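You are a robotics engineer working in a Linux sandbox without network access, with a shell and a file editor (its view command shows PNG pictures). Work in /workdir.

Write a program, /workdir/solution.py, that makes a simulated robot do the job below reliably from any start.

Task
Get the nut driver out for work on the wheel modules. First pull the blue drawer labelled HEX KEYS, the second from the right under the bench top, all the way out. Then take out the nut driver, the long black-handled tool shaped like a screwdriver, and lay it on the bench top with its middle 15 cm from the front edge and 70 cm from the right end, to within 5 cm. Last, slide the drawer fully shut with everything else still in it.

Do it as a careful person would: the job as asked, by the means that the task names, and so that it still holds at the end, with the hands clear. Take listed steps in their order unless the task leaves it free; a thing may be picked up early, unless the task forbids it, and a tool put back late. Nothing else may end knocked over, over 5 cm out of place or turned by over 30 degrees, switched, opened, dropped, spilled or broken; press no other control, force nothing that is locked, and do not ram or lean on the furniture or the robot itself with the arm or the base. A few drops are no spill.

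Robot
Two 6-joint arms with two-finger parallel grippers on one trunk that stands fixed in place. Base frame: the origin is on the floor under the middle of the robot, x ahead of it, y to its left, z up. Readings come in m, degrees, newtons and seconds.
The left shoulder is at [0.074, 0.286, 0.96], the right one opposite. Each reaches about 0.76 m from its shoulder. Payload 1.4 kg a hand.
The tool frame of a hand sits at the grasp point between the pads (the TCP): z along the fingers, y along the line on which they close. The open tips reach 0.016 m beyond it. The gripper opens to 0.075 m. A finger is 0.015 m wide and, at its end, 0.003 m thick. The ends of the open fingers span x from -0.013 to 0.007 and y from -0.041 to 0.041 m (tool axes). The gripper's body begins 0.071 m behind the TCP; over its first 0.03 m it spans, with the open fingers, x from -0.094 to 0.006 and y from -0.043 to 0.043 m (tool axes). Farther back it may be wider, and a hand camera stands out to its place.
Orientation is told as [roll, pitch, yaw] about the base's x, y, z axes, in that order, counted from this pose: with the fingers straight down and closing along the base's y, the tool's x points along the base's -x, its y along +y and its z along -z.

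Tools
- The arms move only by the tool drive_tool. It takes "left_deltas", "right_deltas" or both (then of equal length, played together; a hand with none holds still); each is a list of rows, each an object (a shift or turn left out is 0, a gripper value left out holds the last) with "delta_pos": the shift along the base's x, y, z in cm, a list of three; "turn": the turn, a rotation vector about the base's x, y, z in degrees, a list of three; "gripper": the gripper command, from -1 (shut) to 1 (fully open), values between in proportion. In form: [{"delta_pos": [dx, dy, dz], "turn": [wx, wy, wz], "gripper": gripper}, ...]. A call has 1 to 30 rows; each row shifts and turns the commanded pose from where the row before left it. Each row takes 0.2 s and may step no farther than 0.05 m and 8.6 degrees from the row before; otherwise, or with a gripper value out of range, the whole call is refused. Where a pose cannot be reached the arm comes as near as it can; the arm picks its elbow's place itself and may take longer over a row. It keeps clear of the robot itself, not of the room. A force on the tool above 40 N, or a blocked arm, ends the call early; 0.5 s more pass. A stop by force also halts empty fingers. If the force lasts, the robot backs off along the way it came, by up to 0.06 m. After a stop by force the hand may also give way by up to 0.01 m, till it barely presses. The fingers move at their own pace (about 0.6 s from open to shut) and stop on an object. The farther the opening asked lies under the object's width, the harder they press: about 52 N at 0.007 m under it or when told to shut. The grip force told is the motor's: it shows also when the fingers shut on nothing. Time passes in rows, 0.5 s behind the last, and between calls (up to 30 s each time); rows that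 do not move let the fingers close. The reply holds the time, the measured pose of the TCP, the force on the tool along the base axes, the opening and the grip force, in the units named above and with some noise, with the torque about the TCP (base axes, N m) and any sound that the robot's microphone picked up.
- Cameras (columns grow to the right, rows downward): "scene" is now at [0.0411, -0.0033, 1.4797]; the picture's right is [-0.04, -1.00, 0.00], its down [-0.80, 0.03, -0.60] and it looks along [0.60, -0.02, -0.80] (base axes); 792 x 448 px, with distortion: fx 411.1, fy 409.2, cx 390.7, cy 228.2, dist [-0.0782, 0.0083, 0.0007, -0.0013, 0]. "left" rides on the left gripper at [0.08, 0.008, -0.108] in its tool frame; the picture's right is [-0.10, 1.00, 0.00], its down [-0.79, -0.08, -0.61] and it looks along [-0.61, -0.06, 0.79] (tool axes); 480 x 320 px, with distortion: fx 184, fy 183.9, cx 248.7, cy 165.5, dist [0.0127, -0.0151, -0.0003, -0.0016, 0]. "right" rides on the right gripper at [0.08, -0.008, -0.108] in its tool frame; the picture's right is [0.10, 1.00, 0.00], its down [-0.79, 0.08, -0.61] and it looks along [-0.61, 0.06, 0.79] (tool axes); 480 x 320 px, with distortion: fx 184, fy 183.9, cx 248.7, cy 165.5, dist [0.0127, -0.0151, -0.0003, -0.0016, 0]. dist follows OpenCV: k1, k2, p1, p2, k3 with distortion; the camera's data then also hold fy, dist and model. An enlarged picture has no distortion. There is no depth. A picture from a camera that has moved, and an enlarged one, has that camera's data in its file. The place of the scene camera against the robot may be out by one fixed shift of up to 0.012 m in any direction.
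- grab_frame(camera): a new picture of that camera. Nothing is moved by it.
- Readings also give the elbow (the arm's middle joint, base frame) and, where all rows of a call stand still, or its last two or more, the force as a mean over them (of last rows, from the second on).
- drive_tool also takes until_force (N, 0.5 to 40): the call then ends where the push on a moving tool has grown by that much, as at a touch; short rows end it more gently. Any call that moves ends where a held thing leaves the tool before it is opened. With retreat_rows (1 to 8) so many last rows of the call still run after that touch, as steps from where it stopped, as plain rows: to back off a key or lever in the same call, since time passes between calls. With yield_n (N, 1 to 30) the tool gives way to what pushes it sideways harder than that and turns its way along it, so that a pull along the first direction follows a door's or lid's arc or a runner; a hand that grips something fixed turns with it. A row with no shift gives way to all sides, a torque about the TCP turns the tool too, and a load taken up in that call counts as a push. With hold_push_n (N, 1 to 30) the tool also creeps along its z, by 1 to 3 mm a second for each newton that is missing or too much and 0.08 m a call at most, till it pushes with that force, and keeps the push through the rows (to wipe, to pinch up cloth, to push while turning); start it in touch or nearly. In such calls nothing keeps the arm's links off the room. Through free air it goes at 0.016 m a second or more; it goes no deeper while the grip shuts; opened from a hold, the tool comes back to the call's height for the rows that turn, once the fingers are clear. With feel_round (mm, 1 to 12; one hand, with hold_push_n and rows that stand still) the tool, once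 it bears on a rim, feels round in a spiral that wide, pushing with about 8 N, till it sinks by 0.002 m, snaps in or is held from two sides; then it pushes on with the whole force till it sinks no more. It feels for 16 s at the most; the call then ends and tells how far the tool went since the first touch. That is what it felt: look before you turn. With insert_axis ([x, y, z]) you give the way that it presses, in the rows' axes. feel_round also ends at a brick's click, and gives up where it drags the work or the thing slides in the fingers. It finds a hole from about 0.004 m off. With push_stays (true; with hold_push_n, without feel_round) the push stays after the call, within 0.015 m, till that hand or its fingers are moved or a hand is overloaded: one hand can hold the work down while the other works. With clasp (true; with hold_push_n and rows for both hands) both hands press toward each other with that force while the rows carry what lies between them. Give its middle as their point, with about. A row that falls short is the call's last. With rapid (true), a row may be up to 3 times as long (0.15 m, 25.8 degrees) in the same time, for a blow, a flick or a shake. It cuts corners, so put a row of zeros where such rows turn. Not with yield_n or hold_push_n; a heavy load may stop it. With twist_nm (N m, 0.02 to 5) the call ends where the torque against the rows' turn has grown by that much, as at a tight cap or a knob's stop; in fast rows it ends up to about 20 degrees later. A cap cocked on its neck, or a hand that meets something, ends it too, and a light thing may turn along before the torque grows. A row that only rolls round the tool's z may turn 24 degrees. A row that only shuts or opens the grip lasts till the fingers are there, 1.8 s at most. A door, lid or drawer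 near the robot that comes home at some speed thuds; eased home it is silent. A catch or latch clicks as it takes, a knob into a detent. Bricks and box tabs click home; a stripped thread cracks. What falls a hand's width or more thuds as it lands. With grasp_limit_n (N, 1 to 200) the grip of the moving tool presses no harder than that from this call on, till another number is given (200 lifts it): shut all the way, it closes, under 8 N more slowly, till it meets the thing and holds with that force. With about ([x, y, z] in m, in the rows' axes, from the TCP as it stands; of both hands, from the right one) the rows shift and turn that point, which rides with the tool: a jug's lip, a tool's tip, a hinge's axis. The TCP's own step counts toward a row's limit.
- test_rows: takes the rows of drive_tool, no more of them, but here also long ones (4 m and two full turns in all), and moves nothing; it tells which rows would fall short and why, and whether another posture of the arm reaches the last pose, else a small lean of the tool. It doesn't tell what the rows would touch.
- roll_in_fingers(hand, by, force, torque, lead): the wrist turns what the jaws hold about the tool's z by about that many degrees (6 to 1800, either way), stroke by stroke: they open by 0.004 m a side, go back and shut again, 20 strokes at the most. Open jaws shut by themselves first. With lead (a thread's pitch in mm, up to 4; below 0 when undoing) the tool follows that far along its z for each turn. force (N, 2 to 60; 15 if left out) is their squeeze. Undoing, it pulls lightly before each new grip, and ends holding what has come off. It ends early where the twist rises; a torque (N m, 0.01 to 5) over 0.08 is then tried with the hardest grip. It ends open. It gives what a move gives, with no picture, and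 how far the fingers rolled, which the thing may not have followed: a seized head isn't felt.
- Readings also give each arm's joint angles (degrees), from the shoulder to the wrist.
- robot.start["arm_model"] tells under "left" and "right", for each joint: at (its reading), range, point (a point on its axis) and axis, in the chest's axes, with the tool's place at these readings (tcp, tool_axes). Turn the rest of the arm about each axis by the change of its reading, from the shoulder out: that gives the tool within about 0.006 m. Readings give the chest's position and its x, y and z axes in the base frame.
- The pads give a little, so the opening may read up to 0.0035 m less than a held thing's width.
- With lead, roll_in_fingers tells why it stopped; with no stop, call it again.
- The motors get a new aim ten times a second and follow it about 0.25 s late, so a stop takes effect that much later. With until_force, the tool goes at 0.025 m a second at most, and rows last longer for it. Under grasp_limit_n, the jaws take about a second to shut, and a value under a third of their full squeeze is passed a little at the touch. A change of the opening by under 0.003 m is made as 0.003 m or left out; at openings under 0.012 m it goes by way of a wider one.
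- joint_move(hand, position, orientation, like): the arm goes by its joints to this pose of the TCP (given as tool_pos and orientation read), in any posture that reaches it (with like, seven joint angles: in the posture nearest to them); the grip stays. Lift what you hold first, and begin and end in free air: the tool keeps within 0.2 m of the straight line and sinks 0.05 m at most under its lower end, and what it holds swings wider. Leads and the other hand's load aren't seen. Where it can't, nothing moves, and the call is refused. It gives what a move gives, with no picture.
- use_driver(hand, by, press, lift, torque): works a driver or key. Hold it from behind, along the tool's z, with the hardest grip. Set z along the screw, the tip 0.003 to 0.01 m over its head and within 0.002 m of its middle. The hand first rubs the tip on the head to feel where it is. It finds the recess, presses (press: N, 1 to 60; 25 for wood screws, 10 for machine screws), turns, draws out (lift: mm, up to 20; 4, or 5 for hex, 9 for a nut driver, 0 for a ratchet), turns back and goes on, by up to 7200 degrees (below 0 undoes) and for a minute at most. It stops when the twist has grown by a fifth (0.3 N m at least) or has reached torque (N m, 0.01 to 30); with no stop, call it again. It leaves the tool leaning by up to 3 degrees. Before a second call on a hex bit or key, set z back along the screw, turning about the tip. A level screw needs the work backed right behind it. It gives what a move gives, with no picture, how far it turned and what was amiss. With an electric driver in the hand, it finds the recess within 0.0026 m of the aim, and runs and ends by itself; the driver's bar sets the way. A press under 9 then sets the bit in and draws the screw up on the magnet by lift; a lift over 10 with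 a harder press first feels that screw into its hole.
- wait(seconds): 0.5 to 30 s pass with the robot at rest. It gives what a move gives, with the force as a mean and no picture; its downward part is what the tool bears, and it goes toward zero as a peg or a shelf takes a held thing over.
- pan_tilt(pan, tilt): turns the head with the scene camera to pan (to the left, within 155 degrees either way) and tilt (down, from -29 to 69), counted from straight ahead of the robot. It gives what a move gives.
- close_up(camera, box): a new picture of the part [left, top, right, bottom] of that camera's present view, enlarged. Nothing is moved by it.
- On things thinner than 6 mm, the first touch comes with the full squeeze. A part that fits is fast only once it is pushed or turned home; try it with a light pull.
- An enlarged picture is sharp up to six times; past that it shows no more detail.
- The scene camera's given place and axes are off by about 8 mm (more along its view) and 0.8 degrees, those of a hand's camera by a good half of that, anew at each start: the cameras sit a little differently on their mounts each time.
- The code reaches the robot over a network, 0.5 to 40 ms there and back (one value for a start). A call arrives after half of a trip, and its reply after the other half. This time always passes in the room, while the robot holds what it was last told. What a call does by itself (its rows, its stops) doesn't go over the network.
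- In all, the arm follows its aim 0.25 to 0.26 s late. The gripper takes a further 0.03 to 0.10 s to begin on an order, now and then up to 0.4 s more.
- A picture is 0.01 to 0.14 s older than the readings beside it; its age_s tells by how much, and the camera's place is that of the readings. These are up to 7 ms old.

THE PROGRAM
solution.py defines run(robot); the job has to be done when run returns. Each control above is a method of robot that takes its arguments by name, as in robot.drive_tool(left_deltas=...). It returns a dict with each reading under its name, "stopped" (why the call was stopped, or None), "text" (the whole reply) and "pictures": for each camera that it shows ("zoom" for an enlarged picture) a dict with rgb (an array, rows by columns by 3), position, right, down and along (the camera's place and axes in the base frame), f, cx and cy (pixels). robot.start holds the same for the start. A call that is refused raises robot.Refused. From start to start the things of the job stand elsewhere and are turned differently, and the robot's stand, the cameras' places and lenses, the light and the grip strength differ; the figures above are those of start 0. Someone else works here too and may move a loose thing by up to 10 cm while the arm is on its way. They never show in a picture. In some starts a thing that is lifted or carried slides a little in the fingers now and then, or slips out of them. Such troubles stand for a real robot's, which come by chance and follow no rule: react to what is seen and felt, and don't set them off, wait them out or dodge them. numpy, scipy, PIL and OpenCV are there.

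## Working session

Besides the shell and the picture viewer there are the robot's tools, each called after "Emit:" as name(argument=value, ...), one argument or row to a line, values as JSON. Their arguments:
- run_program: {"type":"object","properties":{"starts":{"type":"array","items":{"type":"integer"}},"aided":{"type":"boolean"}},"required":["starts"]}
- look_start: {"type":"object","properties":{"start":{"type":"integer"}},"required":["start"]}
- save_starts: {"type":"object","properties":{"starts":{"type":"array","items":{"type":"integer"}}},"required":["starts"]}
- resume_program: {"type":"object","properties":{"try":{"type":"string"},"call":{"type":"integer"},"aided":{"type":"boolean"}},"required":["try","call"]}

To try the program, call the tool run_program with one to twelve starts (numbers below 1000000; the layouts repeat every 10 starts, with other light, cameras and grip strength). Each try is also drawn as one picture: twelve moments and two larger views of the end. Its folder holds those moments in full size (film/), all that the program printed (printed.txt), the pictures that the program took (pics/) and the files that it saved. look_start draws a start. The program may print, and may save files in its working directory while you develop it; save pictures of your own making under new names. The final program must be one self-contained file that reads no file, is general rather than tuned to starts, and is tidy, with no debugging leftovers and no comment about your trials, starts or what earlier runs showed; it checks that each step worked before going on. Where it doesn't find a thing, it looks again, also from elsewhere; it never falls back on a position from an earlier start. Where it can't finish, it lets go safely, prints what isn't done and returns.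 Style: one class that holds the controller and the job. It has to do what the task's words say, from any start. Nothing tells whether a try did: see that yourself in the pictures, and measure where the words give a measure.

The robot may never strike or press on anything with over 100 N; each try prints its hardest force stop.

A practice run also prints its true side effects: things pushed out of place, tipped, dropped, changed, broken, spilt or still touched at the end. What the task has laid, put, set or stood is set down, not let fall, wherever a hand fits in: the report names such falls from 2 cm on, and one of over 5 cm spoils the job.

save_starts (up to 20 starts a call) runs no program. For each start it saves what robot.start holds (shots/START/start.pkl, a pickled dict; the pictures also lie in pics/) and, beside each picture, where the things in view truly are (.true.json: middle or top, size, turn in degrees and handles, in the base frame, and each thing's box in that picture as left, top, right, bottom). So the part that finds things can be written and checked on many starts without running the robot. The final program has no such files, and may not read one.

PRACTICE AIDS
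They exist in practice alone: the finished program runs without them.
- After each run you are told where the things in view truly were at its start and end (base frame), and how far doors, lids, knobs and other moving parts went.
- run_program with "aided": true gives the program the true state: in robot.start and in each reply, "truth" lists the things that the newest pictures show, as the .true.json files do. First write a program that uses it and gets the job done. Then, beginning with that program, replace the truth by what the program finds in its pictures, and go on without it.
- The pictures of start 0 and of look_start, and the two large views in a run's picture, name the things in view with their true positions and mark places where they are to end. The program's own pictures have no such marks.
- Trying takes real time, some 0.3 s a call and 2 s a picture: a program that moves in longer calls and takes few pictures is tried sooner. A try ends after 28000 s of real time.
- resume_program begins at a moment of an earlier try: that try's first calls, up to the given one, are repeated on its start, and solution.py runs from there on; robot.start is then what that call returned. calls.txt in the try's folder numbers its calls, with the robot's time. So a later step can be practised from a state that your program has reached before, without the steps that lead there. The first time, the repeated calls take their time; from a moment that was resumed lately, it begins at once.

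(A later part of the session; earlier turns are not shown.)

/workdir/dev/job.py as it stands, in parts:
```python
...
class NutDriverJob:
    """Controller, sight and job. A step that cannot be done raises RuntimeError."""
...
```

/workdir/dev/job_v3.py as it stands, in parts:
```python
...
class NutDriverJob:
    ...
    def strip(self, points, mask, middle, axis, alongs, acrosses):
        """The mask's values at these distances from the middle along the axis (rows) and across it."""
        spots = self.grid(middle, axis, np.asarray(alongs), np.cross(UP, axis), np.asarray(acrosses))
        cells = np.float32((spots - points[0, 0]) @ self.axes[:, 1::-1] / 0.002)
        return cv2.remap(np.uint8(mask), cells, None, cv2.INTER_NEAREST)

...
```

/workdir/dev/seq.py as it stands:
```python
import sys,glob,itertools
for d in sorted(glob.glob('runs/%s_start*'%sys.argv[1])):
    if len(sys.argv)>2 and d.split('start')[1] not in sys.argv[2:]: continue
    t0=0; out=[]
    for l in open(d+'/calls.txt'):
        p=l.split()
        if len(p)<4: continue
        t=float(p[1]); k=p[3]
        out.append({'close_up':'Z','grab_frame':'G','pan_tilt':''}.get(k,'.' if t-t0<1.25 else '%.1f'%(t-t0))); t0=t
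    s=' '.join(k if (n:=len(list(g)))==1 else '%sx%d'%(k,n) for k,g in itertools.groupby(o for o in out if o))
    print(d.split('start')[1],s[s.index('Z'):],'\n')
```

```bash
cd /workdir && for s in 109 128; do echo == $s; grep -B9 -A8 -m1 'held thing left' runs/045_start$s/log.txt | grep -v -E '^\.+(park|reached)' | cut -c1-175;  grep -E 'truth driver|choose_grip' runs/045_start$s/log.txt | uniq | cut -c1-140 | head -9; done; echo == 123; grep -B7 -A2 -m1 'held thing left' runs/042_start123/log.txt | cut -c1-175
```

```text
== 109
      #109 t122.4 r n2 [0.4305, 0.0236, 0.7059] [-0.3, -0.1, -43.6] F [-3.4, -2.7, 6.4] g 0.0381 q [36 70  0 58 52 90 80]
      #110 t123.3 r n2 [0.4304, 0.0236, 0.7057] [-0.3, -0.1, -43.5] F [-3.3, -3.4, 6.9] g 0.0381 q [36 70  0 58 52 90 80]
...feel(right,[ 0.  0. -1.],0.018) -> True  [#110 0.0s]
      #111 t124.5 r n1 [0.4302, 0.0233, 0.7057] [-0.4, 0.1, -43.3] F [-4.3, -3.5, 7.4] g 0.0305 q [36 70  0 57 52 90 79]
..pick(right,[0.423 0.021 0.704],[ 0.686 -0.727 -0.   ],(0.010,-1,0,0)) -> ([0.424 0.031 0.704],[ 0.724 -0.69   0.   ])  [#111 0.6s]
      #112 t127.2 r n11 [0.4242, 0.0182, 0.7508] [-1.6, 0.3, -43.4] F [-0.2, -0.1, -3.4] g 0.0305 q [36 65  0 58 59 90 79]
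      #113 t130.5 r n13 [0.4284, 0.0223, 0.9848] [17.8, -1.6, -44.0] F [0.1, 0.4, -2.8] g 0.0305 q [36 35  0 60 67 88 80]
      #114 t135.8 r n21 [0.531, -0.4072, 0.9991] [-23.0, -2.6, 43.6] F [0.2, 0.7, 0.3] g 0.0 q [ -4  38   0  52  70 103 -50]
  !! #114 heard: thud | stopped
  !! #114 stopped in row 21 (right hand): the held thing left the tool; the commanded pose is now the measured one | stopped
..carry(right,0.009,[ 0.724 -0.69   0.   ],([ 0.532 -0.412  0.893],z[ 0.24 -0.25 -0.94])) -> False  [#114 0.3s]
      #115 t136.9 r n1 [0.5311, -0.4068, 0.9991] [-23.0, -2.6, 43.7] F [0.7, 0.1, 0.4] g 0.0702 q [ -4  38   0  52  70 103 -50]
      #116 t138.4 r n5 [0.5166, -0.3966, 1.0546] [-23.1, -3.1, 43.8] F [-4.9, 0.0, -2.9] g 0.0702 q [ -3  40   0  35  85 103 -49]
      #117 t141.4 r n11 [0.2509, -0.4801, 1.0202] [-11.4, -11.0, 1.5] F [3.5, -2.7, 3.9] g 0.0702 q [-36  -9   0 104  69  92 -37]
..let_go(right) -> None  [#117 0.2s]
.fetch([0.423 0.021 0.704],[ 0.686 -0.727 -0.   ],True) -> False  [#117 3.2s]
      truth driver [0.64, -0.41, 0.873] [[0.627, -0.476, 0.876]] 78.0 79
      truth driver [0.47, -0.011, 0.704] [[0.421, 0.037, 0.704]] -44.0 0
..choose_grip(right,[0.423 0.021 0.704],[ 0.686 -0.727 -0.   ]) -> (0.010,-1,0,0)  [#81 1.4s]
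      truth driver [0.47, -0.011, 0.704] [[0.421, 0.037, 0.704]] -44.0 0
      truth driver [0.64, -0.41, 0.873] [[0.627, -0.476, 0.876]] 78.0 79
..choose_grip(right,[ 0.618 -0.486  0.875],[0.117 0.993 0.   ]) -> (0.010,-1,0,-25)  [#119 1.3s]
      truth driver [0.64, -0.41, 0.873] [[0.627, -0.476, 0.876]] 78.0 79
      truth driver [0.574, -0.364, 0.873] [[0.556, -0.43, 0.876]] 74.0 79
== 128
      #95 t118.6 r n1 [0.4695, 0.0828, 0.7159] [10.3, 0.3, -43.1] F [6.4, 3.2, 4.3] g 0.0382 q [38 78  0 40 52 88 81]
      #96 t119.7 r n2 [0.4691, 0.0833, 0.7159] [10.3, 0.3, -43.0] F [8.2, 4.8, 3.8] g 0.0382 q [38 78  0 40 52 88 81]
      #97 t120.7 r n2 [0.4688, 0.0829, 0.715] [10.2, 0.3, -43.0] F [-9.7, -9.5, 6.8] g 0.0382 q [38 78  0 40 52 88 81]
      #98 t121.6 r n2 [0.4692, 0.0828, 0.7148] [10.1, 0.3, -43.1] F [-7.0, -5.4, 6.6] g 0.0382 q [38 78  0 39 52 88 81]
...feel(right,[ 0.119  0.127 -0.985],0.018) -> True  [#98 0.0s]
      #99 t122.5 r n1 [0.4707, 0.0843, 0.7152] [10.6, 0.2, -42.9] F [-3.8, -3.4, 6.1] g 0.032 q [38 79  0 39 52 88 81]
..pick(right,[0.47  0.047 0.704],[ 0.702 -0.712 -0.   ],(0.010,-1,0,10)) -> ([0.461 0.087 0.704],[ 0.729 -0.684  0.   ])  [#99 0.6s]
      #100 t125.3 r n11 [0.4579, 0.0723, 0.7563] [8.0, 0.6, -43.0] F [-1.6, -0.8, -2.5] g 0.032 q [38 71  0 44 57 88 81]
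      #101 t127.9 r n12 [0.4649, 0.0765, 0.9271] [23.5, -1.2, -43.4] F [-0.7, -0.8, -1.1] g 0.0 q [38 46  0 57 54 88 81]
  !! #101 stopped in row 8 (right hand): the held thing left the tool; the commanded pose is now the measured one | stopped
..carry(right,0.009,[ 0.729 -0.684  0.   ],([ 0.607 -0.29   0.892],z[ 0.42 -0.01 -0.91])) -> False  [#101 0.2s]
      #102 t129.0 r n1 [0.4649, 0.0765, 0.9271] [23.5, -1.2, -43.4] F [-1.7, -1.7, 0.0] g 0.0704 q [38 46  0 57 54 88 81]
      #103 t130.5 r n5 [0.4523, 0.0649, 0.9699] [22.4, -1.0, -43.4] F [-2.6, -2.1, -3.3] g 0.0704 q [38 43  0 52 63 88 81]
      #104 t135.8 r n23 [0.2541, -0.4799, 1.0205] [-10.8, -11.7, 1.0] F [2.2, -1.0, 2.2] g 0.0704 q [-36  -8   0 103  69  92 -36]
..let_go(right) -> None  [#104 0.2s]
.fetch([0.47  0.047 0.704],[ 0.702 -0.712 -0.   ],True) -> False  [#104 2.9s]
      truth driver [0.464, 0.058, 0.704] [[0.405, 0.091, 0.704]] -29.0 0
      truth driver [0.506, 0.025, 0.704] [[0.457, 0.072, 0.704]] -44.0 0
..choose_grip(right,[0.47  0.047 0.704],[ 0.702 -0.712 -0.   ]) -> (0.010,-1,0,10)  [#73 1.3s]
      truth driver [0.506, 0.025, 0.704] [[0.457, 0.072, 0.704]] -44.0 0
      truth driver [0.464, 0.058, 0.704] [[0.405, 0.091, 0.704]] -29.0 0
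..choose_grip(right,[0.419 0.069 0.704],[ 0.86 -0.51 -0.  ]) -> (0.010,-1,0,10)  [#108 1.4s]
      truth driver [0.464, 0.058, 0.704] [[0.405, 0.091, 0.704]] -29.0 0
      truth driver [0.607, -0.343, 0.875] [[0.575, -0.403, 0.875]] 62.0 0
== 123
```

```bash
cd /workdir && cat > dev/hook4.py <<'E'

_reached=NutDriverJob.reached
NutDriverJob.reached=lambda self,hand,poses: 0 if len(poses)==1 else _reached(self,hand,poses)
E
cat > dev/sum.sh <<'E'
R=${1:-$(ls runs | tail -1 | cut -c1-3)}
for f in runs/${R}_*/log.txt; do echo "$f $(grep '^grip' $f | tr '\n' ' ') | $(grep -E '^\.+(grab_bar|grab_bar_again|slide_drawer|pull_to_stop|press_drawer|fetch)\(' $f | sed -E 's/^\.+([a-z_]+).*-> (.).*/\1:\2/' | tr '\n' ' ') $(grep '^out' $f | cut -c4-10 | tr -d '\n')"; grep '!!' $f | cut -c1-170; done
E
cat dev/job.py dev/hook4.py dev/hook.py > solution.py
```

```text
(no output)
```

Emit:
run_program(
  starts=[127,118,123],
  aided=true,
)

```text
start 127: the program ran to its end; ended at 300 s after 252 calls; force stops 0; side effects: none; picture: runs/046_start127/film.png
truly, at the start (base frame, m): hex key drawer middle [0.778, -0.29, 0.71], slid to 0.0 (shut 0.0, open 0.4); workbench right end top [0.389, -0.629, 0.86], turned -135.0 degrees; flanged bearing middle [0.446, -0.7, 0.864], turned -55.0 degrees; flanged bearing middle [0.424, -0.742, 0.864], turned -35.0 degrees; spur gear middle [0.513, -0.654, 0.866], turned 173.0 degrees; wiring drawer middle [0.4, -0.668, 0.71], slid to 0.0 (shut 0.0, open 0.4); square tube middle [0.375, -0.848, 0.873], turned -133.0 degrees; big spur gear middle [0.594, -0.601, 0.866], turned 9.0 degrees; wash tub middle [0.516, -0.792, 0.895], turned -135.0 degrees
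truly, at the end (base frame, m): hex key drawer middle [0.778, -0.29, 0.71], slid to -0.0 (shut 0.0, open 0.4); nut driver middle [0.563, -0.383, 0.875], turned -90.0 degrees; workbench right end top [0.389, -0.629, 0.86], turned -135.0 degrees; flanged bearing middle [0.446, -0.7, 0.864], turned -55.0 degrees; flanged bearing middle [0.424, -0.742, 0.864], turned -35.0 degrees; spur gear middle [0.513, -0.654, 0.866], turned 173.0 degrees; wiring drawer middle [0.4, -0.668, 0.71], slid to 0.0 (shut 0.0, open 0.4); big spur gear middle [0.594, -0.601, 0.866], turned 9.0 degrees; square tube middle [0.375, -0.848, 0.873], turned -133.0 degrees; wash tub middle [0.516, -0.792, 0.895], turned -135.0 degrees
truly, parts that move: hex key drawer slides from 0 (shut) to 400 (open) mm: 0 at the start, 0 to 400 on the way, -0 at the end; wiring drawer slides from 0 (shut) to 400 (open) mm: 0 at the start, 0 to 0 on the way, 0 at the end; module four wheel turns from 0 (shut) to 360 (open) degrees: -0 at the start, -0 to -0 on the way, -0 at the end; module four steering fork turns from 0 (shut) to 360 (open) degrees: 42 at the start, 42 to 42 on the way, 42 at the end
Done: the nut driver lies in its place and the drawer is shut.

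start 118: the program ran to its end; ended at 310 s after 252 calls; force stops 0; side effects: none; picture: runs/046_start118/film.png
truly, at the start (base frame, m): hex key drawer middle [0.814, -0.255, 0.71], slid to 0.0 (shut 0.0, open 0.4); workbench right end top [0.424, -0.594, 0.86], turned -135.0 degrees; flanged bearing middle [0.481, -0.665, 0.864], turned -55.0 degrees; flanged bearing middle [0.46, -0.707, 0.864], turned -35.0 degrees; spur gear middle [0.548, -0.619, 0.866], turned 173.0 degrees; wiring drawer middle [0.435, -0.633, 0.71], slid to 0.0 (shut 0.0, open 0.4); square tube middle [0.41, -0.813, 0.873], turned -133.0 degrees; big spur gear middle [0.629, -0.566, 0.866], turned 9.0 degrees; wash tub middle [0.552, -0.756, 0.895], turned -135.0 degrees
truly, at the end (base frame, m): hex key drawer middle [0.814, -0.255, 0.71], slid to -0.0 (shut 0.0, open 0.4); nut driver middle [0.615, -0.317, 0.875], turned -87.0 degrees; workbench right end top [0.424, -0.594, 0.86], turned -135.0 degrees; flanged bearing middle [0.481, -0.665, 0.864], turned -55.0 degrees; flanged bearing middle [0.46, -0.707, 0.864], turned -35.0 degrees; spur gear middle [0.548, -0.619, 0.866], turned 173.0 degrees; wiring drawer middle [0.435, -0.633, 0.71], slid to 0.0 (shut 0.0, open 0.4); square tube middle [0.41, -0.813, 0.873], turned -133.0 degrees; big spur gear middle [0.629, -0.566, 0.866], turned 9.0 degrees; red wire spool middle [0.495, -0.636, 0.714], turned -135.0 degrees; white wire spool middle [0.382, -0.749, 0.714], turned -135.0 degrees; wash tub middle [0.552, -0.756, 0.895], turned -135.0 degrees; black wire spool middle [0.46, -0.714, 0.714], turned -135.0 degrees
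truly, parts that move: hex key drawer slides from 0 (shut) to 400 (open) mm: 0 at the start, 0 to 400 on the way, -0 at the end; wiring drawer slides from 0 (shut) to 400 (open) mm: 0 at the start, 0 to 0 on the way, 0 at the end
Done: the nut driver lies in its place and the drawer is shut.

start 123: the program ran to its end; ended at 337 s after 284 calls; force stops 0; side effects: none; picture: runs/046_start123/film.png
truly, at the start (base frame, m): hex key drawer middle [0.849, -0.29, 0.71], slid to 0.0 (shut 0.0, open 0.4); workbench right end top [0.46, -0.629, 0.86], turned -135.0 degrees
truly, at the end (base frame, m): hex key drawer middle [0.849, -0.29, 0.71], slid to -0.0 (shut 0.0, open 0.4); nut driver middle [0.648, -0.37, 0.875], turned 65.0 degrees; workbench right end top [0.46, -0.629, 0.86], turned -135.0 degrees; flanged bearing middle [0.516, -0.7, 0.864], turned -55.0 degrees; flanged bearing middle [0.495, -0.742, 0.864], turned -35.0 degrees; spur gear middle [0.583, -0.654, 0.866], turned 173.0 degrees; wiring drawer middle [0.471, -0.668, 0.71], slid to 0.0 (shut 0.0, open 0.4); square tube middle [0.446, -0.848, 0.873], turned -133.0 degrees
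truly, parts that move: hex key drawer slides from 0 (shut) to 400 (open) mm: 0 at the start, 0 to 400 on the way, -0 at the end; wiring drawer slides from 0 (shut) to 400 (open) mm: 0 at the start, 0 to 0 on the way, 0 at the end
Done: the nut driver lies in its place and the drawer is shut.
```

```bash
cd /workdir && cp dev/job_v040.py solution.py; bash dev/sum.sh
```

```text
runs/046_start118/log.txt grip (-1, 0, 71) grip (1, 0, 68) grip (-1, 0, 71)  | grab_bar:T slide_drawer:T pull_to_stop:T grab_bar:T slide_drawer:T pull_to_stop:T fetch:T grab_bar:T slide_drawer:T press_drawer:T   0.4040 0.4040 0.4039 0.0052 -4.969
  !! #230 heard: thud 
runs/046_start123/log.txt grip (-1, 0, 68) grip (1, 0, 68) grip (-1, 0, 68)  | grab_bar:T slide_drawer:T pull_to_stop:T grab_bar:T slide_drawer:T pull_to_stop:T fetch:T grab_bar:T slide_drawer:T press_drawer:T   0.4000 0.4002 0.4000 0.0195 0.0003
runs/046_start127/log.txt grip (1, 0, 68) grip (1, 0, 68) grip (1, 0, 68)  | grab_bar:T slide_drawer:T pull_to_stop:T grab_bar:T slide_drawer:T pull_to_stop:T fetch:T grab_bar_again:T slide_drawer:T press_drawer:T   0.3959 0.3959 0.3959 0.0284 0.0004
```

```bash
cd /workdir && cp dev/job.py solution.py && cp dev/job.py dev/job_v047.py && grep -c -E 'truth|open\(|pickle' solution.py
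```

```text
0
```

Emit:
run_program(
  starts=[130,131,132,133,134,135,136,137,138,139],
)

```text
start 130: the program ran to its end; ended at 272 s after 218 calls; force stops 0; side effects: none; picture: runs/047_start130/film.png
truly, at the start (base frame, m): hex key drawer middle [0.849, -0.29, 0.71], slid to 0.0 (shut 0.0, open 0.4); workbench right end top [0.46, -0.629, 0.86], turned -135.0 degrees
truly, at the end (base frame, m): hex key drawer middle [0.849, -0.29, 0.71], slid to -0.0 (shut 0.0, open 0.4); nut driver middle [0.658, -0.362, 0.875], turned 58.0 degrees; flanged bearing middle [0.516, -0.7, 0.864], turned -55.0 degrees; flanged bearing middle [0.495, -0.742, 0.864], turned -35.0 degrees; spur gear middle [0.583, -0.654, 0.866], turned 173.0 degrees; wiring drawer middle [0.471, -0.668, 0.71], slid to 0.0 (shut 0.0, open 0.4); square tube middle [0.446, -0.848, 0.873], turned -133.0 degrees
truly, parts that move: hex key drawer slides from 0 (shut) to 400 (open) mm: 0 at the start, 0 to 400 on the way, -0 at the end; wiring drawer slides from 0 (shut) to 400 (open) mm: 0 at the start, 0 to 0 on the way, 0 at the end
Done: the nut driver lies in its place and the drawer is shut.

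start 131: the program ran to its end; ended at 284 s after 240 calls; force stops 0; side effects: none; picture: runs/047_start131/film.png
truly, at the start (base frame, m): hex key drawer middle [0.778, -0.29, 0.71], slid to 0.0 (shut 0.0, open 0.4); workbench right end top [0.389, -0.629, 0.86], turned -135.0 degrees; flanged bearing middle [0.446, -0.7, 0.864], turned -55.0 degrees; flanged bearing middle [0.424, -0.742, 0.864], turned -35.0 degrees; spur gear middle [0.513, -0.654, 0.866], turned 173.0 degrees; wiring drawer middle [0.4, -0.668, 0.71], slid to 0.0 (shut 0.0, open 0.4); square tube middle [0.375, -0.848, 0.873], turned -133.0 degrees; big spur gear middle [0.594, -0.601, 0.866], turned 9.0 degrees; wash tub middle [0.516, -0.792, 0.895], turned -135.0 degrees
truly, at the end (base frame, m): hex key drawer middle [0.778, -0.29, 0.71], slid to -0.0 (shut 0.0, open 0.4); nut driver middle [0.573, -0.385, 0.875], turned 76.0 degrees; workbench right end top [0.389, -0.629, 0.86], turned -135.0 degrees; flanged bearing middle [0.446, -0.7, 0.864], turned -55.0 degrees; flanged bearing middle [0.424, -0.742, 0.864], turned -35.0 degrees; spur gear middle [0.513, -0.654, 0.866], turned 173.0 degrees; wiring drawer middle [0.4, -0.668, 0.71], slid to 0.0 (shut 0.0, open 0.4); big spur gear middle [0.594, -0.601, 0.866], turned 9.0 degrees; square tube middle [0.375, -0.848, 0.873], turned -133.0 degrees; wash tub middle [0.516, -0.792, 0.895], turned -135.0 degrees
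truly, parts that move: hex key drawer slides from 0 (shut) to 400 (open) mm: 0 at the start, 0 to 400 on the way, -0 at the end; wiring drawer slides from 0 (shut) to 400 (open) mm: 0 at the start, 0 to 0 on the way, 0 at the end
Done: the nut driver lies in its place and the drawer is shut.

start 132: the program ran to its end; ended at 270 s after 226 calls; force stops 0; side effects: none; picture: runs/047_start132/film.png
truly, at the start (base frame, m): hex key drawer middle [0.778, -0.219, 0.71], slid to 0.0 (shut 0.0, open 0.4); workbench right end top [0.389, -0.559, 0.86], turned -135.0 degrees; flanged bearing middle [0.446, -0.629, 0.864], turned -55.0 degrees; flanged bearing middle [0.424, -0.672, 0.864], turned -35.0 degrees; spur gear middle [0.513, -0.583, 0.866], turned 173.0 degrees; square tube middle [0.375, -0.778, 0.873], turned -133.0 degrees; wiring drawer middle [0.4, -0.598, 0.71], slid to 0.0 (shut 0.0, open 0.4); big spur gear middle [0.594, -0.53, 0.866], turned 9.0 degrees; wash tub middle [0.516, -0.721, 0.895], turned -135.0 degrees; insulating tape middle [0.453, -0.396, 0.698], turned -135.0 degrees; grease brush middle [0.64, -0.584, 0.864], turned -132.0 degrees
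truly, at the end (base frame, m): hex key drawer middle [0.778, -0.219, 0.71], slid to -0.0 (shut 0.0, open 0.4); nut driver middle [0.584, -0.304, 0.875], turned 60.0 degrees; workbench right end top [0.389, -0.559, 0.86], turned -135.0 degrees; flanged bearing middle [0.446, -0.629, 0.864], turned -55.0 degrees; flanged bearing middle [0.424, -0.672, 0.864], turned -35.0 degrees; spur gear middle [0.513, -0.583, 0.866], turned 173.0 degrees; square tube middle [0.375, -0.778, 0.873], turned -133.0 degrees; wiring drawer middle [0.4, -0.598, 0.71], slid to 0.0 (shut 0.0, open 0.4); big spur gear middle [0.594, -0.53, 0.866], turned 9.0 degrees; wash tub middle [0.516, -0.721, 0.895], turned -135.0 degrees; grease brush middle [0.64, -0.584, 0.864], turned -132.0 degrees
truly, parts that move: hex key drawer slides from 0 (shut) to 400 (open) mm: 0 at the start, 0 to 400 on the way, -0 at the end; wiring drawer slides from 0 (shut) to 400 (open) mm: 0 at the start, 0 to 0 on the way, 0 at the end; module four wheel turns from 0 (shut) to 360 (open) degrees: -0 at the start, -0 to -0 on the way, -0 at the end; module four steering fork turns from 0 (shut) to 360 (open) degrees: 42 at the start, 42 to 42 on the way, 42 at the end; vice jaw slides from -43 (shut) to 32 (open) mm: 0 at the start, 0 to 0 on the way, 0 at the end
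Done: the nut driver lies in its place and the drawer is shut.

start 133: the program ran to its end; ended at 287 s after 229 calls; force stops 0; side effects: none; picture: runs/047_start133/film.png
truly, at the start (base frame, m): hex key drawer middle [0.849, -0.29, 0.71], slid to 0.0 (shut 0.0, open 0.4); workbench right end top [0.46, -0.629, 0.86], turned -135.0 degrees; flanged bearing middle [0.516, -0.7, 0.864], turned -55.0 degrees; flanged bearing middle [0.495, -0.742, 0.864], turned -35.0 degrees; spur gear middle [0.583, -0.654, 0.866], turned 173.0 degrees; wiring drawer middle [0.471, -0.668, 0.71], slid to 0.0 (shut 0.0, open 0.4); square tube middle [0.446, -0.848, 0.873], turned -133.0 degrees
truly, at the end (base frame, m): hex key drawer middle [0.849, -0.29, 0.71], slid to -0.0 (shut 0.0, open 0.4); nut driver middle [0.637, -0.386, 0.875], turned 75.0 degrees; flanged bearing middle [0.516, -0.7, 0.864], turned -55.0 degrees; flanged bearing middle [0.495, -0.742, 0.864], turned -35.0 degrees; spur gear middle [0.583, -0.654, 0.866], turned 173.0 degrees; wiring drawer middle [0.471, -0.668, 0.71], slid to 0.0 (shut 0.0, open 0.4); square tube middle [0.446, -0.848, 0.873], turned -133.0 degrees
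truly, parts that move: hex key drawer slides from 0 (shut) to 400 (open) mm: 0 at the start, 0 to 400 on the way, -0 at the end; wiring drawer slides from 0 (shut) to 400 (open) mm: 0 at the start, 0 to 0 on the way, 0 at the end
Done: the nut driver lies in its place and the drawer is shut.

start 134: the program ran to its end; ended at 301 s after 252 calls; force stops 0; side effects: none; picture: runs/047_start134/film.png
truly, at the start (base frame, m): hex key drawer middle [0.814, -0.255, 0.71], slid to 0.0 (shut 0.0, open 0.4); workbench right end top [0.424, -0.594, 0.86], turned -135.0 degrees; flanged bearing middle [0.481, -0.665, 0.864], turned -55.0 degrees; flanged bearing middle [0.46, -0.707, 0.864], turned -35.0 degrees; spur gear middle [0.548, -0.619, 0.866], turned 173.0 degrees; wiring drawer middle [0.435, -0.633, 0.71], slid to 0.0 (shut 0.0, open 0.4); square tube middle [0.41, -0.813, 0.873], turned -133.0 degrees; big spur gear middle [0.629, -0.566, 0.866], turned 9.0 degrees; wash tub middle [0.552, -0.756, 0.895], turned -135.0 degrees
truly, at the end (base frame, m): hex key drawer middle [0.814, -0.255, 0.71], slid to -0.0 (shut 0.0, open 0.4); nut driver middle [0.61, -0.341, 0.875], turned 62.0 degrees; flanged bearing middle [0.481, -0.665, 0.864], turned -55.0 degrees; flanged bearing middle [0.46, -0.707, 0.864], turned -35.0 degrees; spur gear middle [0.548, -0.619, 0.866], turned 173.0 degrees; wiring drawer middle [0.435, -0.633, 0.71], slid to 0.0 (shut 0.0, open 0.4); square tube middle [0.41, -0.813, 0.873], turned -133.0 degrees; big spur gear middle [0.629, -0.566, 0.866], turned 9.0 degrees; wash tub middle [0.552, -0.756, 0.895], turned -135.0 degrees
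truly, parts that move: hex key drawer slides from 0 (shut) to 400 (open) mm: 0 at the start, 0 to 400 on the way, -0 at the end; wiring drawer slides from 0 (shut) to 400 (open) mm: 0 at the start, 0 to 0 on the way, 0 at the end
Done: the nut driver lies in its place and the drawer is shut.

start 135: the program ran to its end; ended at 304 s after 259 calls; force stops 0; side effects: none; picture: runs/047_start135/film.png
truly, at the start (base frame, m): hex key drawer middle [0.778, -0.219, 0.71], slid to 0.0 (shut 0.0, open 0.4); workbench right end top [0.389, -0.559, 0.86], turned -135.0 degrees; flanged bearing middle [0.446, -0.629, 0.864], turned -55.0 degrees; flanged bearing middle [0.424, -0.672, 0.864], turned -35.0 degrees; spur gear middle [0.513, -0.583, 0.866], turned 173.0 degrees; square tube middle [0.375, -0.778, 0.873], turned -133.0 degrees; wiring drawer middle [0.4, -0.598, 0.71], slid to 0.0 (shut 0.0, open 0.4); big spur gear middle [0.594, -0.53, 0.866], turned 9.0 degrees; wash tub middle [0.516, -0.721, 0.895], turned -135.0 degrees; grease brush middle [0.64, -0.584, 0.864], turned -132.0 degrees
truly, at the end (base frame, m): hex key drawer middle [0.778, -0.219, 0.71], slid to -0.0 (shut 0.0, open 0.4); nut driver middle [0.583, -0.288, 0.875], turned -89.0 degrees; workbench right end top [0.389, -0.559, 0.86], turned -135.0 degrees; flanged bearing middle [0.446, -0.629, 0.864], turned -55.0 degrees; flanged bearing middle [0.424, -0.672, 0.864], turned -35.0 degrees; spur gear middle [0.513, -0.583, 0.866], turned 173.0 degrees; square tube middle [0.375, -0.778, 0.873], turned -133.0 degrees; wiring drawer middle [0.4, -0.598, 0.71], slid to 0.0 (shut 0.0, open 0.4); big spur gear middle [0.594, -0.53, 0.866], turned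 9.0 degrees; wash tub middle [0.516, -0.721, 0.895], turned -135.0 degrees; grease brush middle [0.64, -0.584, 0.864], turned -132.0 degrees
truly, parts that move: hex key drawer slides from 0 (shut) to 400 (open) mm: 0 at the start, 0 to 400 on the way, -0 at the end; wiring drawer slides from 0 (shut) to 400 (open) mm: 0 at the start, 0 to 0 on the way, 0 at the end; module four wheel turns from 0 (shut) to 360 (open) degrees: -0 at the start, -0 to -0 on the way, -0 at the end
Done: the nut driver lies in its place and the drawer is shut.

start 136: the program ran to its end; ended at 262 s after 216 calls; force stops 0; side effects: none; picture: runs/047_start136/film.png
truly, at the start (base frame, m): hex key drawer middle [0.814, -0.255, 0.71], slid to 0.0 (shut 0.0, open 0.4); workbench right end top [0.424, -0.594, 0.86], turned -135.0 degrees; flanged bearing middle [0.481, -0.665, 0.864], turned -55.0 degrees; flanged bearing middle [0.46, -0.707, 0.864], turned -35.0 degrees; spur gear middle [0.548, -0.619, 0.866], turned 173.0 degrees; wiring drawer middle [0.435, -0.633, 0.71], slid to 0.0 (shut 0.0, open 0.4); square tube middle [0.41, -0.813, 0.873], turned -133.0 degrees; big spur gear middle [0.629, -0.566, 0.866], turned 9.0 degrees; wash tub middle [0.552, -0.756, 0.895], turned -135.0 degrees
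truly, at the end (base frame, m): hex key drawer middle [0.814, -0.255, 0.71], slid to -0.0 (shut 0.0, open 0.4); nut driver middle [0.615, -0.337, 0.875], turned -84.0 degrees; flanged bearing middle [0.481, -0.665, 0.864], turned -55.0 degrees; flanged bearing middle [0.46, -0.707, 0.864], turned -35.0 degrees; spur gear middle [0.548, -0.619, 0.866], turned 173.0 degrees; wiring drawer middle [0.435, -0.633, 0.71], slid to 0.0 (shut 0.0, open 0.4); square tube middle [0.41, -0.813, 0.873], turned -133.0 degrees; big spur gear middle [0.629, -0.566, 0.866], turned 9.0 degrees; wash tub middle [0.552, -0.756, 0.895], turned -135.0 degrees
truly, parts that move: hex key drawer slides from 0 (shut) to 400 (open) mm: 0 at the start, 0 to 400 on the way, -0 at the end; wiring drawer slides from 0 (shut) to 400 (open) mm: 0 at the start, 0 to 0 on the way, 0 at the end
Done: the nut driver lies in its place and the drawer is shut.

start 137: the program ran to its end; ended at 245 s after 233 calls; force stops 0; side effects: none; picture: runs/047_start137/film.png
truly, at the start (base frame, m): hex key drawer middle [0.778, -0.29, 0.71], slid to 0.0 (shut 0.0, open 0.4); workbench right end top [0.389, -0.629, 0.86], turned -135.0 degrees
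truly, at the end (base frame, m): hex key drawer middle [0.523, -0.035, 0.71], slid to 0.3605 (shut 0.0, open 0.4); nut driver middle [0.498, -0.038, 0.704], turned -44.0 degrees; workbench right end top [0.389, -0.629, 0.86], turned -135.0 degrees; flanged bearing middle [0.446, -0.7, 0.864], turned -55.0 degrees; flanged bearing middle [0.424, -0.742, 0.864], turned -35.0 degrees; wiring drawer middle [0.4, -0.668, 0.71], slid to 0.0 (shut 0.0, open 0.4); big spur gear middle [0.594, -0.601, 0.866], turned 9.0 degrees; square tube middle [0.375, -0.848, 0.873], turned -133.0 degrees; wash tub middle [0.516, -0.792, 0.895], turned -135.0 degrees
truly, parts that move: hex key drawer slides from 0 (shut) to 400 (open) mm: 0 at the start, 0 to 360.5 on the way, 360.5 at the end; wiring drawer slides from 0 (shut) to 400 (open) mm: 0 at the start, 0 to 0 on the way, 0 at the end; module four wheel turns from 0 (shut) to 360 (open) degrees: -0 at the start, -0 to -0 on the way, -0 at the end; module four steering fork turns from 0 (shut) to 360 (open) degrees: 42 at the start, 42 to 42 on the way, 42 at the end
Not done: opening the drawer, laying out the nut driver and shutting the drawer (the drawer could not be pulled all the way out).

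start 138: the program ran to its end; ended at 346 s after 275 calls; force stops 0; side effects: none; picture: runs/047_start138/film.png
truly, at the start (base frame, m): hex key drawer middle [0.814, -0.255, 0.71], slid to 0.0 (shut 0.0, open 0.4); workbench right end top [0.424, -0.594, 0.86], turned -135.0 degrees; flanged bearing middle [0.481, -0.665, 0.864], turned -55.0 degrees; flanged bearing middle [0.46, -0.707, 0.864], turned -35.0 degrees; spur gear middle [0.548, -0.619, 0.866], turned 173.0 degrees; wiring drawer middle [0.435, -0.633, 0.71], slid to 0.0 (shut 0.0, open 0.4); square tube middle [0.41, -0.813, 0.873], turned -133.0 degrees; big spur gear middle [0.629, -0.566, 0.866], turned 9.0 degrees; wash tub middle [0.552, -0.756, 0.895], turned -135.0 degrees
truly, at the end (base frame, m): hex key drawer middle [0.814, -0.255, 0.71], slid to -0.0 (shut 0.0, open 0.4); nut driver middle [0.617, -0.335, 0.872], turned 72.0 degrees; flanged bearing middle [0.481, -0.665, 0.864], turned -55.0 degrees; flanged bearing middle [0.46, -0.707, 0.864], turned -35.0 degrees; spur gear middle [0.548, -0.619, 0.866], turned 173.0 degrees; wiring drawer middle [0.435, -0.633, 0.71], slid to 0.0 (shut 0.0, open 0.4); square tube middle [0.41, -0.813, 0.873], turned -133.0 degrees; big spur gear middle [0.629, -0.566, 0.866], turned 9.0 degrees; wash tub middle [0.552, -0.756, 0.895], turned -135.0 degrees
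truly, parts that move: hex key drawer slides from 0 (shut) to 400 (open) mm: 0 at the start, 0 to 400 on the way, -0 at the end; wiring drawer slides from 0 (shut) to 400 (open) mm: 0 at the start, 0 to 0 on the way, 0 at the end
Done: the nut driver lies in its place and the drawer is shut.

start 139: the program ran to its end; ended at 253 s after 200 calls; force stops 0; side effects: none; picture: runs/047_start139/film.png
truly, at the start (base frame, m): hex key drawer middle [0.778, -0.29, 0.71], slid to 0.0 (shut 0.0, open 0.4); workbench right end top [0.389, -0.629, 0.86], turned -135.0 degrees; flanged bearing middle [0.424, -0.742, 0.864], turned -35.0 degrees; spur gear middle [0.513, -0.654, 0.866], turned 173.0 degrees; wiring drawer middle [0.4, -0.668, 0.71], slid to 0.0 (shut 0.0, open 0.4); square tube middle [0.375, -0.848, 0.873], turned -133.0 degrees; big spur gear middle [0.594, -0.601, 0.866], turned 9.0 degrees; wash tub middle [0.516, -0.792, 0.895], turned -135.0 degrees
truly, at the end (base frame, m): hex key drawer middle [0.778, -0.29, 0.71], slid to -0.0 (shut 0.0, open 0.4); nut driver middle [0.574, -0.374, 0.875], turned 64.0 degrees; workbench right end top [0.389, -0.629, 0.86], turned -135.0 degrees; flanged bearing middle [0.446, -0.7, 0.864], turned -55.0 degrees; flanged bearing middle [0.424, -0.742, 0.864], turned -35.0 degrees; spur gear middle [0.513, -0.654, 0.866], turned 173.0 degrees; wiring drawer middle [0.4, -0.668, 0.71], slid to 0.0 (shut 0.0, open 0.4); big spur gear middle [0.594, -0.601, 0.866], turned 9.0 degrees; square tube middle [0.375, -0.848, 0.873], turned -133.0 degrees; wash tub middle [0.516, -0.792, 0.895], turned -135.0 degrees
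truly, parts that move: hex key drawer slides from 0 (shut) to 400 (open) mm: 0 at the start, 0 to 400 on the way, -0 at the end; wiring drawer slides from 0 (shut) to 400 (open) mm: 0 at the start, 0 to 0 on the way, 0 at the end; module four wheel turns from 0 (shut) to 360 (open) degrees: -0 at the start, -0 to -0 on the way, -0 at the end; module four steering fork turns from 0 (shut) to 360 (open) degrees: 42 at the start, 42 to 42 on the way, 42 at the end
Done: the nut driver lies in its place and the drawer is shut.
```

```bash
cd /workdir && python3 dev/seq.py 047 137; cat dev/job.py dev/hook.py > solution.py
```

```text
137 Zx2 .x5 5.7 2.2 G 1.3 .x33 2.0x2 1.9 2.0x2 .x5 1.6 . 1.8 2.5 3.0 Z .x5 3.1 1.8 G 1.9 .x25 1.6 . 1.8 2.4 3.1 Z .x5 3.0 1.8 G 1.9 .x25 1.5 . 1.7 2.5 3.0 Z .x5 3.1 1.7 G 1.8 .x25 1.6 1.4 1.7 2.5 3.1 Z .x5 3.1 1.8 G 1.8 .x25 1.6 . 1.8 2.5 3.0 Z 
```

View /workdir/runs/047_start137/film.png

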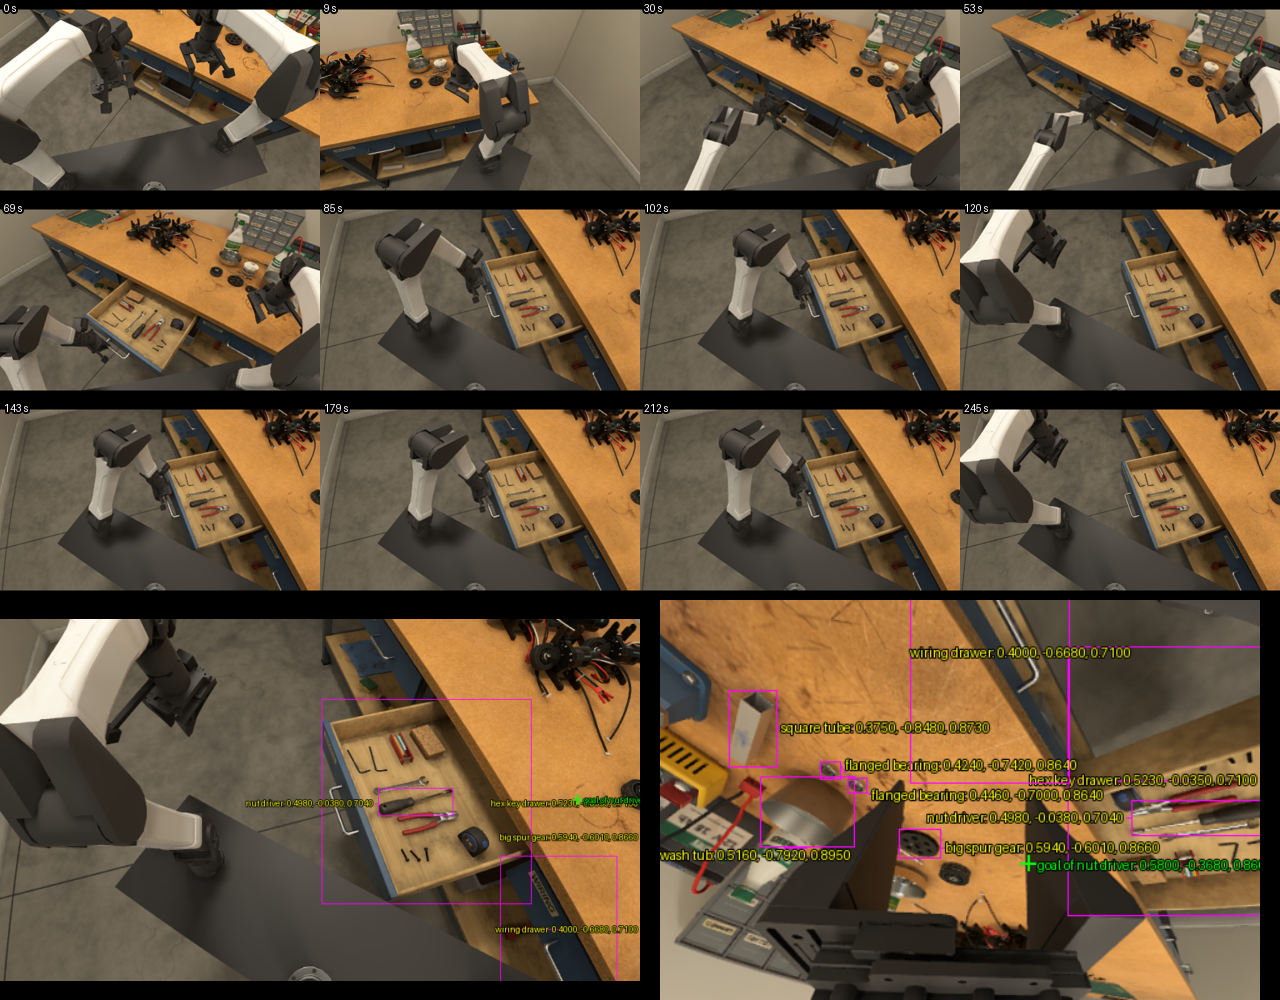

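Emit:
run_program(
  starts=[137],
  aided=true,
)

```text
start 137: the program ran to its end; ended at 353 s after 306 calls; force stops 0; side effects: none; picture: runs/048_start137/film.png
truly, at the start (base frame, m): hex key drawer middle [0.778, -0.29, 0.71], slid to 0.0 (shut 0.0, open 0.4); workbench right end top [0.389, -0.629, 0.86], turned -135.0 degrees
truly, at the end (base frame, m): hex key drawer middle [0.778, -0.29, 0.71], slid to -0.0 (shut 0.0, open 0.4); nut driver middle [0.586, -0.368, 0.875], turned -87.0 degrees; workbench right end top [0.389, -0.629, 0.86], turned -135.0 degrees; flanged bearing middle [0.446, -0.7, 0.864], turned -55.0 degrees; flanged bearing middle [0.424, -0.742, 0.864], turned -35.0 degrees; spur gear middle [0.513, -0.654, 0.866], turned 173.0 degrees; wiring drawer middle [0.4, -0.668, 0.71], slid to 0.0 (shut 0.0, open 0.4); big spur gear middle [0.594, -0.601, 0.866], turned 9.0 degrees; square tube middle [0.375, -0.848, 0.873], turned -133.0 degrees; wash tub middle [0.516, -0.792, 0.895], turned -135.0 degrees
truly, parts that move: hex key drawer slides from 0 (shut) to 400 (open) mm: 0 at the start, 0 to 400 on the way, -0 at the end; wiring drawer slides from 0 (shut) to 400 (open) mm: 0 at the start, 0 to 0 on the way, 0 at the end; module four wheel turns from 0 (shut) to 360 (open) degrees: -0 at the start, -0 to -0 on the way, -0 at the end; module four steering fork turns from 0 (shut) to 360 (open) degrees: 42 at the start, 42 to 42 on the way, 42 at the end
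Done: the nut driver lies in its place and the drawer is shut.
```

```bash
cd /workdir && cp dev/job_v047.py solution.py; bash dev/sum.sh; grep -E '^eye' runs/048_start137/log.txt;  grep -E '^\.+feel\(left' runs/048_start137/log.txt
```

```text
runs/048_start137/log.txt grip (1, 0, 68) grip (1, 0, 68) grip (1, 0, 68) grip (1, 0, 68)  | grab_bar:T slide_drawer:T pull_to_stop:T grab_bar:T slide_drawer:T pull_to_stop:T grab_bar:T slide_drawer:T pull_to_stop:T fetch:T grab_bar_again:T slide_drawer:T press_drawer:T   0.3550 0.3633 0.4 0.4 0.0169 0.0006
eye [0. 0. 0.] corner [-0.015 -0.743  0.   ] yaw -45.148555698305344 goal [ 0.587 -0.356  0.875]
eye [0.    0.    0.006] corner [-0.015 -0.75   0.   ] yaw -45.148555698305344 goal [ 0.587 -0.362  0.875]
..feel(left,[ 0.663 -0.666 -0.342],0.105,0.002,[ 0.705 -0.709  0.   ]) -> True  [#52 0.1s]
..feel(left,[-0.705  0.709 -0.   ],0.090,0.002) -> True  [#63 0.0s]
..feel(left,[ 0.272 -0.273 -0.923],0.036,0.002,None) -> False  [#98 0.1s]
..feel(left,[-0.705  0.709 -0.   ],0.090,0.002) -> True  [#104 0.0s]
..feel(left,[ 0.264 -0.266 -0.927],0.036,0.002,None) -> False  [#139 0.1s]
..feel(left,[-0.705  0.709 -0.   ],0.090,0.002) -> True  [#165 0.1s]
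```

```bash
cd /workdir && f=runs/048_start137/log.txt; for r in '58 63' '99 104' '140 165'; do set -- $r; awk -v a=$1 -v b=$2 '/^ +#[0-9]+ t/{n=substr($1,2)+0; if(n>=a&&n<=b) print}' $f | sed -E 's/^ +//; s/ t[0-9.]+ l//; s/ g 0[0-9.]+//' | cut -c1-120; echo; done
```

```text
#58 n7 [0.4321, 0.1156, 0.727] [-33.1, -1.2, 44.8] F [7.7, -10.8, -7.8] q [ 15  42   0 124 -16  75  64]
#59 n7 [0.3791, 0.1685, 0.7269] [-26.4, -0.6, 44.9] F [7.1, -13.1, -14.4] q [  9  35   0 135 -12  75  57]
#60 n2 [0.3794, 0.168, 0.7271] [-25.6, -0.3, 44.8] F [3.9, -7.0, -13.0] q [ 10  35   0 134 -11  76  57]
#61 n2 [0.3796, 0.168, 0.7273] [-25.6, -0.3, 44.8] F [6.1, -8.7, -14.3] q [ 10  35   0 134 -11  76  57]
#62 n2 [0.3797, 0.1682, 0.7272] [-25.7, -0.4, 44.8] F [7.4, -9.4, -12.3] q [ 10  35   0 134 -11  76  57]
#63 n2 [0.3794, 0.1685, 0.7272] [-26.0, -0.4, 44.8] F [7.7, -11.9, -15.0] q [  9  35   0 134 -11  76  57]

#99 n1 [0.3755, 0.1611, 0.729] [-22.2, -0.1, 44.9] F [-2.5, 1.8, 2.1] q [ 12  35   0 132  -6  78  59]
#100 n3 [0.3715, 0.1684, 0.7297] [-25.3, -0.8, 45.4] F [9.2, -11.6, -18.7] q [ 10  34   0 136 -12  77  58]
#101 n1 [0.371, 0.1685, 0.7294] [-24.8, -0.6, 45.3] F [1.5, -8.4, -13.1] q [ 10  34   0 136 -11  77  58]
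#102 n2 [0.3711, 0.1688, 0.7296] [-24.7, -0.5, 45.3] F [5.1, -8.7, -13.6] q [ 10  34   0 136 -10  77  58]
#103 n2 [0.371, 0.1693, 0.7296] [-24.7, -0.5, 45.3] F [6.1, -10.9, -14.6] q [ 10  34   0 136 -10  77  58]
#104 n2 [0.3704, 0.1698, 0.7293] [-24.8, -0.4, 45.2] F [7.9, -10.4, -14.9] q [ 10  34   0 136 -11  76  58]

#140 n1 [0.3657, 0.1615, 0.7293] [-21.6, 0.0, 44.9] F [-2.4, 1.8, 3.2] q [ 12  33   0 134  -6  78  59]
#141 n2 [0.3657, 0.1645, 0.7303] [-24.2, -0.5, 45.2] F [8.2, -9.3, -14.7] q [ 11  33   0 137 -10  77  59]
#142 n1 [0.3655, 0.1646, 0.7301] [-24.2, -0.5, 45.3] F [3.9, -8.7, -14.5] q [ 11  33   0 137 -10  77  59]
#143 n2 [0.3655, 0.1647, 0.7302] [-24.2, -0.5, 45.3] F [5.8, -9.3, -14.2] q [ 11  33   0 137 -10  77  59]
#144 n2 [0.3655, 0.1649, 0.7302] [-24.3, -0.5, 45.3] F [6.7, -10.7, -15.8] q [ 11  33   0 137 -11  77  59]
#145 n2 [0.3639, 0.1666, 0.7303] [-24.5, -0.4, 45.2] F [6.7, -9.8, -15.5] q [ 11  33   0 137 -11  77  58]
#146 n2 [0.3627, 0.1677, 0.7303] [-24.5, -0.4, 45.2] F [8.1, -10.7, -16.1] q [ 11  33   0 138 -11  77  58]
#147 n2 [0.3617, 0.1689, 0.7301] [-24.5, -0.3, 45.2] F [7.7, -10.5, -15.0] q [ 10  32   0 138 -11  77  58]
#148 n2 [0.3606, 0.1698, 0.7301] [-24.5, -0.3, 45.2] F [5.3, -11.3, -16.2] q [ 10  32   0 138 -11  77  58]
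#149 n2 [0.3585, 0.172, 0.7302] [-24.5, -0.3, 45.2] F [7.7, -9.8, -15.3] q [ 10  32   0 139 -12  76  57]
#150 n2 [0.3571, 0.1732, 0.7301] [-24.6, -0.3, 45.2] F [7.3, -10.4, -16.3] q [ 10  32   0 139 -12  76  57]
#151 n2 [0.3558, 0.1748, 0.7301] [-24.5, -0.3, 45.2] F [8.0, -10.8, -16.1] q [  9  32   0 140 -12  76  57]
#152 n2 [0.3546, 0.176, 0.7301] [-24.5, -0.3, 45.2] F [7.0, -10.6, -16.5] q [  9  32   0 140 -12  76  57]
#153 n2 [0.353, 0.1777, 0.7302] [-24.5, -0.2, 45.1] F [7.6, -11.8, -17.6] q [  9  32   0 140 -12  76  56]
#154 n2 [0.3512, 0.1794, 0.7301] [-24.5, -0.2, 45.1] F [7.1, -9.5, -17.1] q [  9  31   0 141 -12  76  56]
#155 n2 [0.3506, 0.1804, 0.7299] [-24.5, -0.2, 45.1] F [7.2, -11.6, -17.4] q [  8  31   0 141 -12  76  56]
#156 n2 [0.3488, 0.1819, 0.7301] [-24.5, -0.2, 45.1] F [5.5, -11.2, -16.5] q [  8  31   0 141 -13  76  56]
#157 n2 [0.3472, 0.1835, 0.7301] [-24.5, -0.2, 45.1] F [7.1, -9.2, -16.5] q [  8  31   0 142 -13  76  56]
#158 n2 [0.3461, 0.1849, 0.7301] [-24.4, -0.2, 45.1] F [7.0, -10.9, -17.3] q [  8  31   0 142 -13  76  55]
#159 n2 [0.3436, 0.1869, 0.7301] [-24.4, -0.2, 45.1] F [8.5, -10.5, -18.0] q [  7  30   0 143 -13  76  55]
#160 n2 [0.3424, 0.1884, 0.73] [-24.3, -0.1, 45.1] F [6.6, -10.1, -16.8] q [  7  30   0 143 -13  75  55]
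#161 n2 [0.3408, 0.19, 0.73] [-24.3, -0.1, 45.1] F [6.3, -11.2, -16.6] q [  7  30   0 143 -13  75  54]
#162 n2 [0.3402, 0.1908, 0.7299] [-24.3, -0.1, 45.1] F [8.4, -9.4, -17.3] q [  6  30   0 144 -13  75  54]
#163 n2 [0.339, 0.1922, 0.7301] [-24.3, -0.1, 45.1] F [8.0, -12.1, -18.8] q [  6  30   0 144 -13  75  54]
#164 n2 [0.3386, 0.1924, 0.73] [-24.6, -0.2, 45.1] F [8.9, -12.5, -20.8] q [  6  30   0 144 -14  75  54]
#165 n2 [0.3383, 0.1924, 0.73] [-24.8, -0.2, 45.1] F [9.1, -14.3, -21.6] q [  6  30   0 144 -14  75  54]
```

```bash
cd /workdir && cat > dev/leads.py <<'E'
import re,sys,glob,numpy as np
num=lambda s:np.array([float(x) for x in re.findall(r'-?\d+\.?\d*(?:e-?\d+)?',s)])
out=np.array([-1,1,0])/2**.5; res=[]
for f in sorted(sum((glob.glob('runs/%s_*/log.txt'%p) for p in sys.argv[1:]),[])):
    rows=[]; last=None
    for ln in open(f):
        m=re.match(r'\s+#(\d+) t([\d.]+) l n(\d+) (\[.*?\]) (\[.*?\]) F (\[.*?\])',ln)
        if m: rows.append((num(m[4]),num(m[6])))
        if re.match(r'\.+slide_drawer',ln): rows=rows[-1:]
        if re.match(r'\.+pull_to_stop',ln) and len(rows)>6:
            x=np.array([r[0]@out for r in rows]); lead=0.02+0.002*np.arange(len(x)-1)-(x[1:]-x[0])
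            mv=np.diff(x[1:])>0.0012
            if mv.any(): res.append('%s %.0f/%.0f F%.0f/%.0f'%(f[5:17].replace('_start','_').strip('/'),1e3*lead[1:][mv].max(),1e3*lead[-1],np.median([np.linalg.norm(r[1]) for r in rows[2:]]),np.linalg.norm(rows[-1][1])))
print('; '.join(res))
E
python3 dev/leads.py 038 039 '04*'
```

```text
038_104 23/25 F14/20; 038_107 17/19 F14/19; 038_109 23/26 F18/35; 038_114 21/23 F15/22; 038_118 26/30 F25/35; 038_47 21/23 F17/26; 039_105 25/26 F14/19; 039_109 20/21 F15/28; 039_47 23/24 F17/24; 041_120 23/25 F22/30; 041_128 17/19 F13/20; 042_114 22/24 F15/24; 042_118 24/25 F26/30; 042_120 24/24 F22/24; 042_123 24/28 F22/34; 042_127 19/22 F26/26; 042_128 20/24 F25/36; 045_109 16/17 F15/24; 045_120 24/25 F23/26; 045_121 22/25 F13/21; 045_125 21/22 F12/16; 045_127 23/24 F21/30; 045_128 20/24 F18/30; 046_118 23/26 F26/32; 046_123 24/26 F22/30; 046_127 19/21 F14/20; 048_137 25/27 F21/27
```

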